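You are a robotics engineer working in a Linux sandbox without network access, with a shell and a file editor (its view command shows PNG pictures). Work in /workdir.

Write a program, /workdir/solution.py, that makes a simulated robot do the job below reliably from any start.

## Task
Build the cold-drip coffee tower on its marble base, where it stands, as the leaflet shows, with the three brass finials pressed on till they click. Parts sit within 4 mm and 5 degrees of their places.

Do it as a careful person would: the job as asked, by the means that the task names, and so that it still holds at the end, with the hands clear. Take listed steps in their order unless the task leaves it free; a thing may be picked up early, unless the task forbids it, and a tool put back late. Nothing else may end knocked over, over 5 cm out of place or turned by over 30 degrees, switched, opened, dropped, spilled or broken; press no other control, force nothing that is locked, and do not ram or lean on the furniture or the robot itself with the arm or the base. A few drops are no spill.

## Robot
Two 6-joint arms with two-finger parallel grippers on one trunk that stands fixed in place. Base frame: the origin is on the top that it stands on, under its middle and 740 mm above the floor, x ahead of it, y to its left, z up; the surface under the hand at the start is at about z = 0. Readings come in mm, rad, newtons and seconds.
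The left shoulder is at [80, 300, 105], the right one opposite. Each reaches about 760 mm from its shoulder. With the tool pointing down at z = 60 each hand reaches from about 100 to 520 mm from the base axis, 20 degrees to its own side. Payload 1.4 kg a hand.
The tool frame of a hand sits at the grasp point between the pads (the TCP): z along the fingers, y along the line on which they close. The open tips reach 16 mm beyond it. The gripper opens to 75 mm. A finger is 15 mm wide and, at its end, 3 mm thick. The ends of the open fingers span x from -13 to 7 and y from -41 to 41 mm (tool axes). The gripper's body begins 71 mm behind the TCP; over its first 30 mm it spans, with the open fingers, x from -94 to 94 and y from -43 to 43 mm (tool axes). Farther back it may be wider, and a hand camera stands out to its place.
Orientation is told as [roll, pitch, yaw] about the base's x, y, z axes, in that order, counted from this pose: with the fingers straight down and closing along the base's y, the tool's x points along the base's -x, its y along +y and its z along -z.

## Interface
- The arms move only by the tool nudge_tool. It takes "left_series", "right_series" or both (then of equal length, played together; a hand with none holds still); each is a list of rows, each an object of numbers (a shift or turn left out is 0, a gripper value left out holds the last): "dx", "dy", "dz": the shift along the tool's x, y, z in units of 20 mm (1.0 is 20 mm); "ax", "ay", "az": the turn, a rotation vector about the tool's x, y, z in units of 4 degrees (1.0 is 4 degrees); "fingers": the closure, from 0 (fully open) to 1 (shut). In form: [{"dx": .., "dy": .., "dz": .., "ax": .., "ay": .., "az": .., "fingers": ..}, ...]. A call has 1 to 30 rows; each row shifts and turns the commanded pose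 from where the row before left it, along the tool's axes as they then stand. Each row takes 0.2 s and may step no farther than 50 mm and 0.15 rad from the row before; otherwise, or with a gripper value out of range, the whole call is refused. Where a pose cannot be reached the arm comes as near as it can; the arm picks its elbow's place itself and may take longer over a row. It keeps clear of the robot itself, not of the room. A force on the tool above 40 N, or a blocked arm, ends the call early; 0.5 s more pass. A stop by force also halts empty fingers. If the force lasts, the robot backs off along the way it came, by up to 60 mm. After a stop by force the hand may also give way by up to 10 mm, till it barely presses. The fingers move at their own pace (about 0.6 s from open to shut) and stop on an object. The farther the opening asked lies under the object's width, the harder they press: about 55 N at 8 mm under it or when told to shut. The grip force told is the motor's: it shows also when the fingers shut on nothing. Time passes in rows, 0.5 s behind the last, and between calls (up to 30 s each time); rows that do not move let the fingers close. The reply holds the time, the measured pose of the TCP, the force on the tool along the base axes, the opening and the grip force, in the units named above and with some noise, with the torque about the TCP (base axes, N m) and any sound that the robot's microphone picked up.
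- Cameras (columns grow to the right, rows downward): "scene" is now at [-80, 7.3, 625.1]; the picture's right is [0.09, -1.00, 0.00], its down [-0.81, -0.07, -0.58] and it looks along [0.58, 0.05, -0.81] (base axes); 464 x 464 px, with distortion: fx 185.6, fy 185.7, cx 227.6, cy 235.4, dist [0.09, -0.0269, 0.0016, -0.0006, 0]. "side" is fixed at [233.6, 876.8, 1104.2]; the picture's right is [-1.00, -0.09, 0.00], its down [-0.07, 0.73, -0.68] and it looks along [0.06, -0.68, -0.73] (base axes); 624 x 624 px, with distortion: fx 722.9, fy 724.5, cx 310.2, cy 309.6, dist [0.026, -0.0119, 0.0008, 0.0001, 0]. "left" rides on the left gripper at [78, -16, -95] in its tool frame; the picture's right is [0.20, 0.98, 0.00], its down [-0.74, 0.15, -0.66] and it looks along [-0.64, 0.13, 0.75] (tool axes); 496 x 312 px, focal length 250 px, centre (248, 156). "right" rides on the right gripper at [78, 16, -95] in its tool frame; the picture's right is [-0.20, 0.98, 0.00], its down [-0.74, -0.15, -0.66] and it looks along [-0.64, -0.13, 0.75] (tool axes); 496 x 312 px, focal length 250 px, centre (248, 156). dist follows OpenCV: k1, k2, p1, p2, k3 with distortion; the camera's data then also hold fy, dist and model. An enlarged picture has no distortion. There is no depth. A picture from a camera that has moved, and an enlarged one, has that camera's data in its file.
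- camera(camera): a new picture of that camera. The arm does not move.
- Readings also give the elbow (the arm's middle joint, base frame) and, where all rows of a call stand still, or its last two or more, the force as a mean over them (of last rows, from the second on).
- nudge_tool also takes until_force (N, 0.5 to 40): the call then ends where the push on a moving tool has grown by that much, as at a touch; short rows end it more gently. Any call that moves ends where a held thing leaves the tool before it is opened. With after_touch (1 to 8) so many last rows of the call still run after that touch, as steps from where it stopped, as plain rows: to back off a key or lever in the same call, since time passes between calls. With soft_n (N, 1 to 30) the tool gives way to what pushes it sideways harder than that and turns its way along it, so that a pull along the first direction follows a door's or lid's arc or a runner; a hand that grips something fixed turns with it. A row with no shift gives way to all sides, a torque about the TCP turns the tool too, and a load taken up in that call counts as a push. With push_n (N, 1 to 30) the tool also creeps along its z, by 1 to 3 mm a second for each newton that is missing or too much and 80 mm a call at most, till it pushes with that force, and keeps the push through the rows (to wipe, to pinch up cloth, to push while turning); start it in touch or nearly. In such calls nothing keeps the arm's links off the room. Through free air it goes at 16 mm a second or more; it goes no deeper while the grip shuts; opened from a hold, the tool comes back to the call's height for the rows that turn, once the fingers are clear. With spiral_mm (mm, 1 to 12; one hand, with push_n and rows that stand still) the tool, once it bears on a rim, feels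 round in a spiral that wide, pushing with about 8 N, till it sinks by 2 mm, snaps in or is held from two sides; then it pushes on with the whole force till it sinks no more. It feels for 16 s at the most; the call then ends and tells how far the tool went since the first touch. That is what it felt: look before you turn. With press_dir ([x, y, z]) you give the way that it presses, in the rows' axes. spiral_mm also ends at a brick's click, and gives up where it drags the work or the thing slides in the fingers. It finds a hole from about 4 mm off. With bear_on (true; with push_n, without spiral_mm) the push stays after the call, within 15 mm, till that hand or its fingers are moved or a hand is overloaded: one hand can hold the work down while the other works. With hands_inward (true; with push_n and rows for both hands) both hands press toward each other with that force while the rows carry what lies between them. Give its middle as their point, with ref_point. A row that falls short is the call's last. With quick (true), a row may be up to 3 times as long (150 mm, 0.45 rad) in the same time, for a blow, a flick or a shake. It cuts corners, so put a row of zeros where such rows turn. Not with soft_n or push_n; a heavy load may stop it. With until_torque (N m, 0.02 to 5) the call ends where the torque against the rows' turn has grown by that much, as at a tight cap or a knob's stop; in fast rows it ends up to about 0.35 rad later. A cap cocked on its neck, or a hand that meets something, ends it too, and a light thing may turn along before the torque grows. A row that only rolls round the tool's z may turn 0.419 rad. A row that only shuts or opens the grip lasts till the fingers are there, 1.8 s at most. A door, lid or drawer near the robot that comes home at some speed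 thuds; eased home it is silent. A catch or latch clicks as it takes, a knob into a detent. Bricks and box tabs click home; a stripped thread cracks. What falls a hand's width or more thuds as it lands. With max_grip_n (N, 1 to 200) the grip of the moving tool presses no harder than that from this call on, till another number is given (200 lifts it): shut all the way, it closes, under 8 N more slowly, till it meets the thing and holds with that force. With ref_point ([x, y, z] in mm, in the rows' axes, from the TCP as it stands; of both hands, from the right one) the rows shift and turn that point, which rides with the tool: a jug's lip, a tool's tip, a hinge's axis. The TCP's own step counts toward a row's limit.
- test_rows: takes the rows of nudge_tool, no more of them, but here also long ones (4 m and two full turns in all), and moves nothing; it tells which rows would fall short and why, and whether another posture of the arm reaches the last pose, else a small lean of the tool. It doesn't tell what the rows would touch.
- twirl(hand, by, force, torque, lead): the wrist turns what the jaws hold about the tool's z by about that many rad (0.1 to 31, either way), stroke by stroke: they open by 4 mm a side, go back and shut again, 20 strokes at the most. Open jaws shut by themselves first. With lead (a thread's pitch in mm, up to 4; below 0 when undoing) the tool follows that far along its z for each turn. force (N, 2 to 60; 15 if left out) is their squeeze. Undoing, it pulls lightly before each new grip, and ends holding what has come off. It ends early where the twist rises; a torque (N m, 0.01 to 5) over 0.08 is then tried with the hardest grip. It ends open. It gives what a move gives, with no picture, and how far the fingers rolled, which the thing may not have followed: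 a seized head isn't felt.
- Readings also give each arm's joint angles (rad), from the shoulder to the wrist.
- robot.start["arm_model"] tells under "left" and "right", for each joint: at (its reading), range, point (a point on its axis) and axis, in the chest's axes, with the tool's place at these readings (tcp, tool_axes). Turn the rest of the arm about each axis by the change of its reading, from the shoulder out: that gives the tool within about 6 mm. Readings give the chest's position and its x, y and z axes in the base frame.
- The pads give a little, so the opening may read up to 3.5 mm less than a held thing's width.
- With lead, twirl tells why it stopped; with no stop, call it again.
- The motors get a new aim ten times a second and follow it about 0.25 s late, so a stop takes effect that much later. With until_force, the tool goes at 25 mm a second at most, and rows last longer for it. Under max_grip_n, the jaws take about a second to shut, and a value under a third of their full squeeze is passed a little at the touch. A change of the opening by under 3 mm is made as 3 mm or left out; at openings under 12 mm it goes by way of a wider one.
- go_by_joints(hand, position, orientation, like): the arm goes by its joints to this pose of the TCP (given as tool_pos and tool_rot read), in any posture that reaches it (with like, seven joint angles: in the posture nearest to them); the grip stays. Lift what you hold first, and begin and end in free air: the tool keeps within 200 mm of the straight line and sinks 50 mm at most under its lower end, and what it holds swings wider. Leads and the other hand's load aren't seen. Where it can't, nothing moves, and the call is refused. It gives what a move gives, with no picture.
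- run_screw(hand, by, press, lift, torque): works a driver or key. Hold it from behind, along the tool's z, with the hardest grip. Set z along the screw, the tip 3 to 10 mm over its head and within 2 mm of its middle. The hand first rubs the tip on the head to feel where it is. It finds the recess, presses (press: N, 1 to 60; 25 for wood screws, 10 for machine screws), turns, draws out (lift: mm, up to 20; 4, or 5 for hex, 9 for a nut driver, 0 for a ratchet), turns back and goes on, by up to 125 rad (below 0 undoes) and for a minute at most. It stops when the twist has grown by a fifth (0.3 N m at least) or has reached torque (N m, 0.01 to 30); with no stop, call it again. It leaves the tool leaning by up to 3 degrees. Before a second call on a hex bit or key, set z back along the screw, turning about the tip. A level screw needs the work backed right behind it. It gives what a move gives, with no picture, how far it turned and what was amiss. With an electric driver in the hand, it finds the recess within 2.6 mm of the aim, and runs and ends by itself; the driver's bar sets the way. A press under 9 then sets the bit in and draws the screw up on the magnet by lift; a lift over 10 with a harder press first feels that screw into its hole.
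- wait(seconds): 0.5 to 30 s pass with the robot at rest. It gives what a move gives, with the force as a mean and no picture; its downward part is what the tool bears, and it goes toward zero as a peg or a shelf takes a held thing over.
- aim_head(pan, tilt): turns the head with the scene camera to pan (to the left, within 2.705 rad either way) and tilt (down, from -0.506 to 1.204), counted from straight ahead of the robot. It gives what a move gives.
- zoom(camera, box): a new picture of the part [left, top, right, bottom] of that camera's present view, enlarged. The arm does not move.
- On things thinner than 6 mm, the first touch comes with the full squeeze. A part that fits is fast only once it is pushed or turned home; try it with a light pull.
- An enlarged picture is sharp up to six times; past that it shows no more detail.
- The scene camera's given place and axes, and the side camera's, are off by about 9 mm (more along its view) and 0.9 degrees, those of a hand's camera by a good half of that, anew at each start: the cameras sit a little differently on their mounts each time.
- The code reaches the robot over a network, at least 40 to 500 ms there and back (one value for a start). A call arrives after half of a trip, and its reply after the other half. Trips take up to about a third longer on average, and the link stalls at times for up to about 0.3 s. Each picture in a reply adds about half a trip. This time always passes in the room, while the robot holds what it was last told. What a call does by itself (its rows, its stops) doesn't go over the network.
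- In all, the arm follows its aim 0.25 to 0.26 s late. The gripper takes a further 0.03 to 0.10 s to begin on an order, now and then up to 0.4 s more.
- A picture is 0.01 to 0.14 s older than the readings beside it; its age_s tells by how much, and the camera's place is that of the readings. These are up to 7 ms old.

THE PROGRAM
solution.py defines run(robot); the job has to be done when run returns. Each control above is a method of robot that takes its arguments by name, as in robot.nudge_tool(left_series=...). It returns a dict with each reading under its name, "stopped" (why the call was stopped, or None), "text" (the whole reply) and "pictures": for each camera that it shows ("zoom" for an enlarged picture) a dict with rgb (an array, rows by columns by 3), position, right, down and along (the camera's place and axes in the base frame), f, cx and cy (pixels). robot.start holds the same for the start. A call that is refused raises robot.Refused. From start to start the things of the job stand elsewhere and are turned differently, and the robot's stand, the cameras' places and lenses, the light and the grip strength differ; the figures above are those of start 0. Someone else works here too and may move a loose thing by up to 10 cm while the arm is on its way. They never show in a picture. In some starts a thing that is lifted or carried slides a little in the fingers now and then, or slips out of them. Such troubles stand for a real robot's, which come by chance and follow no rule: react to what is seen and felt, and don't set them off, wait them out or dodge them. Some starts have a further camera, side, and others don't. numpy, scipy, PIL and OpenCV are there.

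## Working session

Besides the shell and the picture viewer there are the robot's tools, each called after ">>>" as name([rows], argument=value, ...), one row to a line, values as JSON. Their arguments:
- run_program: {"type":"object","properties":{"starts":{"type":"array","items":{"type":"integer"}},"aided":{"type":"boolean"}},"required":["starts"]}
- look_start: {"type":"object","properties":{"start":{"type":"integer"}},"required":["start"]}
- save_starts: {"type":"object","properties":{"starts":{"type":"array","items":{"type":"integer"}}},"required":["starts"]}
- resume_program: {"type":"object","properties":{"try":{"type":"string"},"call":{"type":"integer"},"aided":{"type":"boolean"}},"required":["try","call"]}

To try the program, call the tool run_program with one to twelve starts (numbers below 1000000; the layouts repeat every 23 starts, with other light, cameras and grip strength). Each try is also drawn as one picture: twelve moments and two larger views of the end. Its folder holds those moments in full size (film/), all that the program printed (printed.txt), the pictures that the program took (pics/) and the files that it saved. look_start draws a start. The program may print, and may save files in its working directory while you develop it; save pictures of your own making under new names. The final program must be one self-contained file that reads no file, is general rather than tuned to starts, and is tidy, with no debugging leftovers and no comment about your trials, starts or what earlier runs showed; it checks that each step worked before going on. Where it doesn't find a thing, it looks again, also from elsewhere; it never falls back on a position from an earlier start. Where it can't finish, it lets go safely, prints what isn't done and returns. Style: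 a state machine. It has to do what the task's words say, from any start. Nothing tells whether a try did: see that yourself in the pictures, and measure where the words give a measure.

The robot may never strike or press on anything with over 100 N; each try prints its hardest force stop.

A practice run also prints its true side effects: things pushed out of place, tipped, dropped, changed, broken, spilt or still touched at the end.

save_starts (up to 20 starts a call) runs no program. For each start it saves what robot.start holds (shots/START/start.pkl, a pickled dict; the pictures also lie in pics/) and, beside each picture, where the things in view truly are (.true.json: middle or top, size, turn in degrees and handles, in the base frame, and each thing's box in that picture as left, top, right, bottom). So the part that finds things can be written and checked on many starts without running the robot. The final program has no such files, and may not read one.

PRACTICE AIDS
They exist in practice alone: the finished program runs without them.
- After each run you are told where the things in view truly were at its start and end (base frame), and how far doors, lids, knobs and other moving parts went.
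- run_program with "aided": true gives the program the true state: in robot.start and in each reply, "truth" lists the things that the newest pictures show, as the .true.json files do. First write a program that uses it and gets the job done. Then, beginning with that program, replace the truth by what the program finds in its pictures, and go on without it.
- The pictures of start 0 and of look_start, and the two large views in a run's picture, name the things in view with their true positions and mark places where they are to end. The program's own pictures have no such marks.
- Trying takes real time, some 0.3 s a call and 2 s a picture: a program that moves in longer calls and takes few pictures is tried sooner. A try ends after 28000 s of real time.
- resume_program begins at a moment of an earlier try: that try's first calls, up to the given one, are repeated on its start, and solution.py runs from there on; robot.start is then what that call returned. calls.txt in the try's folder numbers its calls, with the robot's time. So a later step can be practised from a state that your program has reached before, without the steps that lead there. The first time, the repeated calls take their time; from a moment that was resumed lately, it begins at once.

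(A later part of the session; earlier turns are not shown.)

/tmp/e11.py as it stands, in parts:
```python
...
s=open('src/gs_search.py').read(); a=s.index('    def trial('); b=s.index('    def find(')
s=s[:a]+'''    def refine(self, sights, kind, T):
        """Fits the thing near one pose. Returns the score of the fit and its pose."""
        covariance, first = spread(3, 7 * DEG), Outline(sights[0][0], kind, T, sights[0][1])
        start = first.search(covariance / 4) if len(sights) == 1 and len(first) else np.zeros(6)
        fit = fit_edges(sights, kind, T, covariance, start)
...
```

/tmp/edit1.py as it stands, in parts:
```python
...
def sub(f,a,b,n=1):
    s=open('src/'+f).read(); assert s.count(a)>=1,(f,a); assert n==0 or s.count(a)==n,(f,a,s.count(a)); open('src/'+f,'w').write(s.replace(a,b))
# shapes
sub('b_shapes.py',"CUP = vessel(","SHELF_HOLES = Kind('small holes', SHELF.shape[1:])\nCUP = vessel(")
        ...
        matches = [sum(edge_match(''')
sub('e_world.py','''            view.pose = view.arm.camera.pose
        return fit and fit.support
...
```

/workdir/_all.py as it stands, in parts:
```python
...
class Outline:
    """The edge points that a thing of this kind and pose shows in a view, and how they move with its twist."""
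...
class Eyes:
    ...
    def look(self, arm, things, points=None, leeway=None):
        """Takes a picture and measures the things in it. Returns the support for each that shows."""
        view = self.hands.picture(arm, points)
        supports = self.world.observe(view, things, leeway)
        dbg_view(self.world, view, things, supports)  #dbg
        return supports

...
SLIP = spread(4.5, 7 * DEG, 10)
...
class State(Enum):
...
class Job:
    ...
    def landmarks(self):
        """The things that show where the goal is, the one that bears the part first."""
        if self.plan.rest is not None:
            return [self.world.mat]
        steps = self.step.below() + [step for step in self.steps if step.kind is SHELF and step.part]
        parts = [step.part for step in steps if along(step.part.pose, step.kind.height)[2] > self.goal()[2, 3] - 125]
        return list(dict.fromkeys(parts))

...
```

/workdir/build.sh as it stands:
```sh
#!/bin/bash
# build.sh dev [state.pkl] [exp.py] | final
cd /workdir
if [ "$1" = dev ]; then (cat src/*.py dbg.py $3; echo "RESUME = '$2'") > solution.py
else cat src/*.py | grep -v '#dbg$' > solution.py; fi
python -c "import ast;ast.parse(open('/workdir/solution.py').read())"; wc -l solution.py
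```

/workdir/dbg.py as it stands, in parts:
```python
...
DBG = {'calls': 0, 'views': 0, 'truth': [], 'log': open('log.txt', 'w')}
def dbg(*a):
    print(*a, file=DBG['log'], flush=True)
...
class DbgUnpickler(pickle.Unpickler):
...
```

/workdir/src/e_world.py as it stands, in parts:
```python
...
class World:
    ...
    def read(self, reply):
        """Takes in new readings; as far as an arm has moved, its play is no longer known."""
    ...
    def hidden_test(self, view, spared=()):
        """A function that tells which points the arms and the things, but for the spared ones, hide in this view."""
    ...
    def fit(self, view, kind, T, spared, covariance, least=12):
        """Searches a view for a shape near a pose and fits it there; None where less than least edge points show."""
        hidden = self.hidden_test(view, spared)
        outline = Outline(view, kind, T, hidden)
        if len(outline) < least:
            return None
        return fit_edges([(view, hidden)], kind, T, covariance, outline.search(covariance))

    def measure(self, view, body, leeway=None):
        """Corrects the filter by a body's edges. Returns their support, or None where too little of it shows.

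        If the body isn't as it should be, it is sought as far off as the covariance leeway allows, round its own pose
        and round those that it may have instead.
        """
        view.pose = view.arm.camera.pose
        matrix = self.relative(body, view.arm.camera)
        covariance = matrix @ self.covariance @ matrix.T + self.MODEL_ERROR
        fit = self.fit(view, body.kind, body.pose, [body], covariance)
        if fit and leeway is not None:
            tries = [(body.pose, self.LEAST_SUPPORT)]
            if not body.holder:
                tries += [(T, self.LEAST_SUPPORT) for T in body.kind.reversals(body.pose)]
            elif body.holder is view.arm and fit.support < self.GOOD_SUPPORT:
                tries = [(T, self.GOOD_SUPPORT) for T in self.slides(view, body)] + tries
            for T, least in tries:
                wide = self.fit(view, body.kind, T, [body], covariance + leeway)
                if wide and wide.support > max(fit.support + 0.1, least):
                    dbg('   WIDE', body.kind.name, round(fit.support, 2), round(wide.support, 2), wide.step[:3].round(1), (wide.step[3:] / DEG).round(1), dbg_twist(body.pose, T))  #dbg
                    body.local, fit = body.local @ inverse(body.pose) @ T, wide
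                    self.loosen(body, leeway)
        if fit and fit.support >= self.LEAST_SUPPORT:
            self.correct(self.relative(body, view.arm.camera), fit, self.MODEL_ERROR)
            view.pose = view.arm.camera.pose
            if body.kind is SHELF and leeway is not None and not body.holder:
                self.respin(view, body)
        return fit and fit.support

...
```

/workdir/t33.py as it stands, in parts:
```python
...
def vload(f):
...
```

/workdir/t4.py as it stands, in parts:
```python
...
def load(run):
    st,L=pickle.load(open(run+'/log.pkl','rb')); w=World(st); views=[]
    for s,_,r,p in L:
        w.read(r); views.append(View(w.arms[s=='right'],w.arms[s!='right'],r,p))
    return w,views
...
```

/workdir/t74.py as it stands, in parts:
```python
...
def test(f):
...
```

View /workdir/v/m1.png

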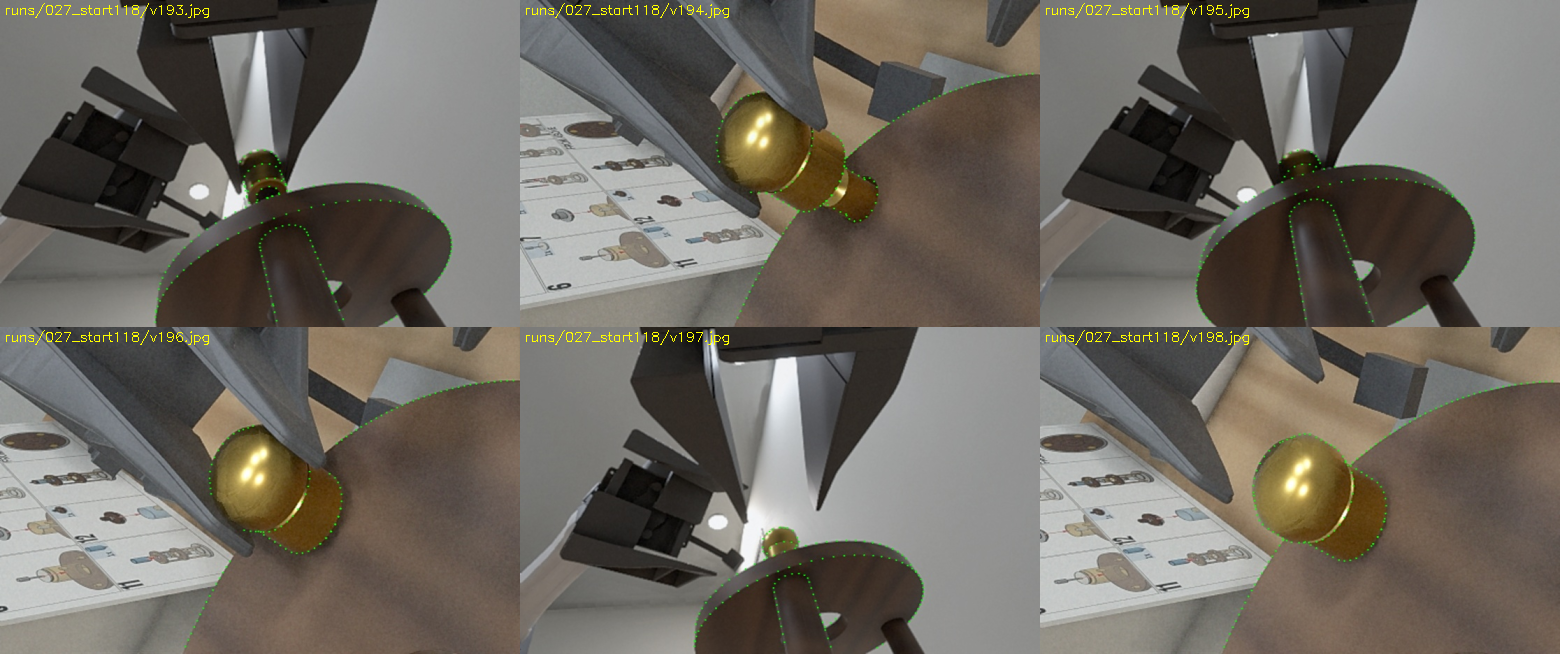

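```bash
cd /workdir && cat > /tmp/edit12.py <<'EOF'
exec(open('/tmp/edit1.py').read().split('# shapes')[0])
sub('e_world.py',"fit.support < self.GOOD_SUPPORT:\n","fit.support < self.GOOD_SUPPORT and fit.count > 40:\n")
EOF
python /tmp/edit12.py; cat > t75.py <<'EOF'
exec(open("t74.py").read().split("\nif sys.argv")[0])
import collections
for f in ['runs/027_start118/v195.pkl','runs/027_start118/v193.pkl','runs/027_start121/v054.pkl']:
    w,v=vload(f); part=next(t for t in w.things if w.flags[t][0]); print(len(Outline(v,part.kind,part.pose,w.hidden_test(v,[part]))), test(f))
EOF
python t75.py; ls runs/027_start121/state_*.pkl | head -12; grep -n "" runs/027_start121/calls.txt | sed -n 165,192p | cut -c1-120; cat fake.py | head -60
```

```text
21 ['finial', 0.64, 0.66, 0.16, 0.39, 0.37]
52 ['finial', 0.78, 0.78, 0.9, 0.88, 0.61]
77 ['long post', 0.64, 0.86, 42.05, 1.54, 4.39]
runs/027_start121/state_107.pkl
runs/027_start121/state_126.pkl
runs/027_start121/state_145.pkl
runs/027_start121/state_167.pkl
runs/027_start121/state_187.pkl
runs/027_start121/state_213.pkl
runs/027_start121/state_230.pkl
runs/027_start121/state_248.pkl
runs/027_start121/state_265.pkl
runs/027_start121/state_285.pkl
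runs/027_start121/state_294.pkl
runs/027_start121/state_319.pkl
165:165 370.7 s wait
166:166 370.9 s camera
167:167 371.9 s zoom
168:168 381.3 s nudge_tool
169:169 387.2 s nudge_tool
170:170 388.4 s wait
171:171 388.6 s camera
172:172 391.5 s nudge_tool
173:173 393.2 s nudge_tool
174:174 394.5 s wait
175:175 394.7 s camera
176:176 396.9 s nudge_tool
177:177 398.0 s nudge_tool
178:178 399.2 s nudge_tool
179:179 401.1 s nudge_tool
180:180 402.4 s wait
181:181 402.6 s camera
182:182 408.7 s nudge_tool
183:183 409.9 s wait
184:184 410.2 s camera
185:185 414.3 s nudge_tool
186:186 415.6 s wait
187:187 415.9 s zoom
188:188 418.6 s nudge_tool
189:189 420.2 s nudge_tool
190:190 421.4 s wait
191:191 421.7 s camera
192:192 422.8 s zoom
# kinematic smoke test of the state machine: vision stubbed, a perfect arm
exec(open('t23.py').read().split("if __name__")[0])
class Fake:
    class Refused(Exception): pass
    def __init__(s,job,floor=None):
        s.job=job; s.T={a.side:a.nominal(a.command) for a in job.world.arms}; s.gap={a.side:a.opening for a in job.world.arms}; s.t=job.world.readings['time']; s.n=0; s.floor=floor
    def reply(s):
        s.n+=1; s.t+=0.8; r={'time':s.t,'stopped':None,'heard':'snap'}
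        for a in s.job.world.arms:
            k=a.side; T=s.T[k].copy()
            if s.floor and a.held and s.job.plan:
                h=((a.tool(unchain(inverse(a.foot)@T))@a.held.local)-s.job.goal())[:3,3]
                if norm(h[:2])<30 and h[2]<s.floor(s): T[2,3]+=s.floor(s)-h[2]
            r[k+'_tool_pos']=T[:3,3]; r[k+'_tool_rot']=Rotation.from_matrix(T[:3,:3]@DOWNWARD).as_euler('xyz'); r[k+'_finger_gap']=s.gap[k]; r[k+'_ft_force']=[0,0,0]
        return r
    def wait(s,seconds): s.t+=seconds; return s.reply()
    def nudge_tool(s,**kw):
        for k in ('left','right'):
            rows=kw.get(k+'_series',[]); assert len(rows)<=30
            for r in rows:
                d=np.array([r.get(x,0) for x in ('dx','dy','dz')])*20; a=np.array([r.get(x,0) for x in ('ax','ay','az')])*4*DEG
                assert norm(d)<=50 and norm(a)<=.15
                s.T[k]=s.T[k]@pose(d,rotation(a)); s.t+=.2
                if 'fingers' in r: s.gap[k]=75*(1-r['fingers']) if r['fingers']<1 else HANDLING[s.job.plan.part.kind].width-1
        return s.reply()
def dbg_call(*a): pass
def dbg_twist(A, B):
    d = between(A, B); return '%s %s' % (d[:3].round(1), (d[3:] / DEG).round(1))
def dbg_state(job,state): dbg('[%s]'%state.name,round(job.robot.t))
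def look(self,arm,things,points=None,leeway=None): self.hands.call('wait',seconds=.5); return {t:0.8 for t in things}
def inspect(self,thing): thing.sure=True
Eyes.look=look; Eyes.inspect=inspect
import lib; lib.dbg_state,lib.dbg_call,lib.dbg_twist=dbg_state,dbg_call,dbg_twist
def play(f,floor=None,edit=None):
    job,st=sload(f); job.robot=job.hands.robot=Fake(job,floor)
    if edit: edit(job)
    job.run(State[st]); print('calls',job.robot.n,'time',round(job.robot.t),'cpu',round(time.process_time())); return job
if __name__=='__main__':
    play('runs/017_start5/state_128.pkl',lambda s:0)
    VERBOSE[0]=False
    play('runs/017_start5/state_829.pkl',lambda s:9)
```

```bash
cd /workdir && cat > exp3.py <<'EOF'

def run(robot):
    global STOP
    try:
        early = robot.start['time'] < 600
        name = '/workdir/runs/027_start121/state_187.pkl' if early else '/workdir/runs/027_start144/state_399.pkl'
        with open(name, 'rb') as f: job, state = DbgUnpickler(f).load()
        job.hands.robot = job.robot = robot; DBG['calls'] = int(name.split('_')[-1][:-4])
        if early:
            STOP = "job.step.name == 'lower shelf'"
            job.grip = job.plan.part.local
            job.eyes.look(job.plan.arm, job.landmarks() + [job.plan.part], leeway={job.plan.part: SLIP})
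            job.step.setbacks += 1
            job.run(State.RECOVER)
        else:
            STOP = "job.step.name == 'short post 1'"
            next(s for s in job.steps if not s.part).setbacks = 2
            job.run(State.CHOOSE)
    except Exception:
        dbg(traceback.format_exc()); print(traceback.format_exc()[-300:])
EOF
./build.sh dev x exp3.py
```

```text
2489 solution.py
```

>>> resume_program(try="runs/027_start121", call=187)

```text
start 121: the program ran to its end; ended at 554 s after 70 calls; force stops 0; side effects: none; picture: runs/028_start121/film.png
truly, at the start (base frame, mm): long post middle [308.0, 142.0, 79.0], turned -90.0 degrees; short post middle [308.0, -142.0, 71.0], turned -90.0 degrees; long post middle [362.0, 142.0, 79.0], turned -90.0 degrees; short post middle [362.0, -142.0, 71.0], turned -90.0 degrees; long post middle [416.0, 142.0, 79.0], turned -90.0 degrees; short post middle [416.0, -142.0, 71.0], turned -90.0 degrees; round shelf middle [360.0, 272.0, 25.0], turned -90.0 degrees; round shelf middle [357.0, -273.0, 25.0], turned -91.0 degrees; carafe middle [508.0, 160.0, 54.0], turned -90.0 degrees; brew cup middle [508.0, 255.0, 59.0], turned -90.0 degrees; water tank middle [479.0, -265.0, 36.0], turned -16.0 degrees; filter disc middle [504.0, 365.0, 32.0], turned 6.0 degrees; drip screen middle [508.0, -338.0, 19.0], turned -90.0 degrees; tank lid middle [574.0, -236.0, 21.0], turned 169.0 degrees; brass finial middle [301.0, 56.0, 21.0], turned 90.0 degrees; brass finial middle [250.0, 24.0, 11.0], turned 39.0 degrees
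truly, at the end (base frame, mm): long post middle [493.0, 0.0, 99.0], turned -91.0 degrees; short post middle [308.0, -142.0, 71.0], turned -90.0 degrees; long post middle [399.0, -54.0, 99.0], turned -106.0 degrees; short post middle [362.0, -142.0, 71.0], turned -90.0 degrees; long post middle [399.0, 53.0, 99.0], turned -120.0 degrees; short post middle [416.0, -142.0, 71.0], turned -90.0 degrees; round shelf middle [360.0, 272.0, 25.0], turned -90.0 degrees; round shelf middle [357.0, -273.0, 25.0], turned -91.0 degrees; carafe middle [430.0, -2.0, 74.0], turned -61.0 degrees; brew cup middle [508.0, 255.0, 59.0], turned -90.0 degrees; water tank middle [479.0, -265.0, 36.0], turned -16.0 degrees; filter disc middle [504.0, 365.0, 32.0], turned 6.0 degrees; drip screen middle [508.0, -338.0, 19.0], turned -90.0 degrees; tank lid middle [574.0, -236.0, 21.0], turned 169.0 degrees; brass finial middle [301.0, 56.0, 21.0], turned 90.0 degrees; brass finial middle [250.0, 24.0, 11.0], turned 39.0 degrees
ECOVER)
    ~~~~~~~^^^^^^^^^^^^^^^
  File "solution.py", line 2027, in run
    dbg_state(self, state)  #dbg
    ~~~~~~~~~^^^^^^^^^^^^^
  File "solution.py", line 2430, in dbg_state
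    if STOP and eval(STOP): raise KeyError('stop')
                            ^^^^^^^^^^^^^^^^^^^^^^
KeyError: 'stop'
```

```bash
cd /workdir; grep -v "steer" runs/028_start121/log.txt | cut -c1-160 | head -70
```

```text
   WIDE long post 0.66 0.86 [-9.7  4.8  4.4] [ 3.3  7.1 -0.8] [  1.3  -4.6 -44.9] [-3.7 -5.9  0.5]
   v001 l lock 0.72 long:0.86 marble:0.66
[RECOVER] t=416 cpu=5 call=188
   v002 l lock 0.76 long:0.86
[CARRY] t=426 cpu=6 call=192
   v003 l lock 0.75 long:0.86
   v004 r lock 0.76 marble:0.75 long:0.82
   offset [ 3.   1.1 23.7] [-0.1 -1.   6. ] F [-0.08 -0.04 -0.12] doubt 0.66
[SEAT] t=442 cpu=8 call=199
   v005 l lock 0.75 long:0.85
   v006 r lock 0.73 marble:0.72 long:0.84
   offset [ 0.8 -0.1 16.5] [ 0.  -0.2 -0.1] F [-0.23  0.   -0.82] doubt 0.61
   aim 8.8 reads [ 1.  -1.4 10.4] [-0.2 -0.2  0. ] F [-0.6  0.2  1.2]
   aim 3.8 reads [ 2.  -2.3 10.1] [-0.6 -0.5  0. ] F [-0.4  0.1  1.3]
   push 2.5 reads [-2.1  1.4  2.5] [ 0.9  0.9 -0.1] F [ 0.5 -0.7 -0.7]
   push 2.5 reads [-2.5  1.8 -0.8] [0.8 0.8 0.1] F [ 0.1 -0.9  0.7]
   v007 l lock 0.75 long:0.85
   v008 r lock 0.73 marble:0.72 long:0.86
   offset [ 0.6  0.3 -0.8] [ 0.3 -0.5  1.4] F [ 0.02 -0.09  0.04] doubt 0.72
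[RELEASE] t=470 cpu=12 call=216
[CHECK] t=477 cpu=12 call=219
   v009 l lock 0.75 long:0.87
   v010 r lock 0.73 marble:0.73 long:0.81
   offset [ 0.6 -0.6 -0.4] [-0.2  0.3  0. ] F [ 0.08 -0.09 -0.6 ] doubt 0.52
[CHOOSE] t=478 cpu=14 call=222
long post 2 left cost 0.9 slant 60 from [412. 140.  78.] [ 0.01 -0.    1.  ] rest False
[REACH] t=478 cpu=17 call=222
   v011 l lock 0.75 carafe:0.70 mat:0.77 long:0.88 marble:0.73 brew:0.82 shelf:0.85
[GRASP] t=499 cpu=19 call=226
   v012 l lock 0.76 long:0.89
   gap 17.6 for 18.6
   v013 l lock 0.74 long:0.74
   in hand [-0.1 -0.1 -1. ] [-0.3  0.2 -0. ] gap 17.6
[CARRY] t=510 cpu=21 call=234
   v014 l lock 0.76 long:0.67 marble:0.74
   v015 r lock 0.77 long:0.82 marble:0.84
   offset [ 0.4  0.7 23.6] [ 0.2 -0.6 -0.1] F [-0.43  0.35 -0.85] doubt 0.32
[SEAT] t=526 cpu=26 call=240
   v016 l lock 0.77 long:0.68 marble:0.73
   v017 r lock 0.77 long:0.81 marble:0.80
   offset [-0.6 -0.5 17.4] [-0.   0.2 -0.4] F [ 0.1  -0.44 -0.17] doubt 0.25
   aim 9.0 reads [-0.6  0.6  9.7] [-0.1 -0.   0. ] F [-0.3 -0.5 -0.2]
   aim 4.0 reads [0.2 0.  4. ] [-0.  0.  0.] F [ 0.   0.3 -1.2]
   aim -3.1 reads [ 0.3 -0.1 -0.4] [-0.  0.  0.] F [-2.1  1.6  4.4]
   v018 l lock 0.76 marble:0.73 long:0.66
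   v019 r lock 0.74 long:0.82 marble:0.81
   offset [ 0.5 -0.4 -0.1] [0.1 0.1 0.1] F [-1.41  1.16  2.62] doubt 0.26
[RELEASE] t=541 cpu=34 call=251
[CHECK] t=551 cpu=34 call=254
   v020 l lock 0.77 long:0.84 marble:0.76
   v021 r lock 0.64 long:0.85 marble:0.81
   offset [ 0.4 -0.3 -0.2] [ 0.1  0.4 -0. ] F [ 0.48 -0.32 -0.08] doubt 0.27
[CHOOSE] t=552 cpu=36 call=257
lower shelf right cost 0.6 slant 40 from [ 352. -277.   25.] [0.   0.01 1.  ] rest False
[REACH] t=552 cpu=37 call=257
Traceback (most recent call last):
  File "solution.py", line 2482, in run
    job.run(State.RECOVER)
    ~~~~~~~^^^^^^^^^^^^^^^
  File "solution.py", line 2027, in run
    dbg_state(self, state)  #dbg
    ~~~~~~~~~^^^^^^^^^^^^^
  File "solution.py", line 2430, in dbg_state
    if STOP and eval(STOP): raise KeyError('stop')
                            ^^^^^^^^^^^^^^^^^^^^^^
KeyError: 'stop'
```

>>> resume_program(try="runs/027_start144", call=399)

```text
start 144: the program ran to its end; ended at 916 s after 78 calls; force stops 0; side effects: none; picture: runs/029_start144/film.png
truly, at the start (base frame, mm): long post middle [308.0, 142.0, 79.0], turned -90.0 degrees; short post middle [308.0, -142.0, 71.0], turned -90.0 degrees; long post middle [362.0, 142.0, 79.0], turned -90.0 degrees; short post middle [362.0, -142.0, 71.0], turned -90.0 degrees; long post middle [416.0, 142.0, 79.0], turned -90.0 degrees; short post middle [416.0, -142.0, 71.0], turned -90.0 degrees; round shelf middle [360.0, 272.0, 25.0], turned -90.0 degrees; round shelf middle [357.0, -273.0, 25.0], turned -91.0 degrees; carafe middle [508.0, 160.0, 54.0], turned -90.0 degrees; brew cup middle [508.0, 255.0, 59.0], turned -90.0 degrees; water tank middle [479.0, -265.0, 36.0], turned -16.0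 degrees; filter disc middle [504.0, 365.0, 32.0], turned 6.0 degrees; drip screen middle [508.0, -338.0, 19.0], turned -90.0 degrees; tank lid middle [574.0, -236.0, 21.0], turned 169.0 degrees; brass finial middle [301.0, 56.0, 21.0], turned 90.0 degrees; brass finial middle [250.0, 24.0, 11.0], turned 39.0 degrees
truly, at the end (base frame, mm): long post middle [492.0, 0.0, 99.0], turned -90.0 degrees; short post middle [308.0, -142.0, 71.0], turned -90.0 degrees; long post middle [399.0, -54.0, 99.0], turned -90.0 degrees; short post middle [362.0, -142.0, 71.0], turned -90.0 degrees; long post middle [399.0, 54.0, 99.0], turned -120.0 degrees; short post middle [416.0, -142.0, 71.0], turned -90.0 degrees; round shelf middle [430.0, -1.0, 153.0], turned -90.0 degrees; round shelf middle [357.0, -273.0, 25.0], turned -91.0 degrees; carafe middle [430.0, -2.0, 74.0], turned -61.0 degrees; brew cup middle [430.0, -2.0, 171.0], turned -141.0 degrees; water tank middle [202.0, 132.0, 29.0], turned -45.0 degrees; filter disc middle [429.0, -2.0, 186.0], turned -38.0 degrees; drip screen middle [430.0, -2.0, 222.0], turned 15.0 degrees; tank lid middle [574.0, -236.0, 21.0], turned 169.0 degrees; brass finial middle [301.0, 56.0, 21.0], turned 90.0 degrees; brass finial middle [250.0, 24.0, 11.0], turned 39.0 degrees
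.CHOOSE)
    ~~~~~~~^^^^^^^^^^^^^^
  File "solution.py", line 2027, in run
    dbg_state(self, state)  #dbg
    ~~~~~~~~~^^^^^^^^^^^^^
  File "solution.py", line 2430, in dbg_state
    if STOP and eval(STOP): raise KeyError('stop')
                            ^^^^^^^^^^^^^^^^^^^^^^
KeyError: 'stop'
```

```bash
cd /workdir && cp -r src old/src_10 && ./build.sh dev; du -sh runs; df -h /workdir | tail -1
```

```text
2469 solution.py
9.0G	runs
/dev/vda        252G   11G   71G  14% /
```

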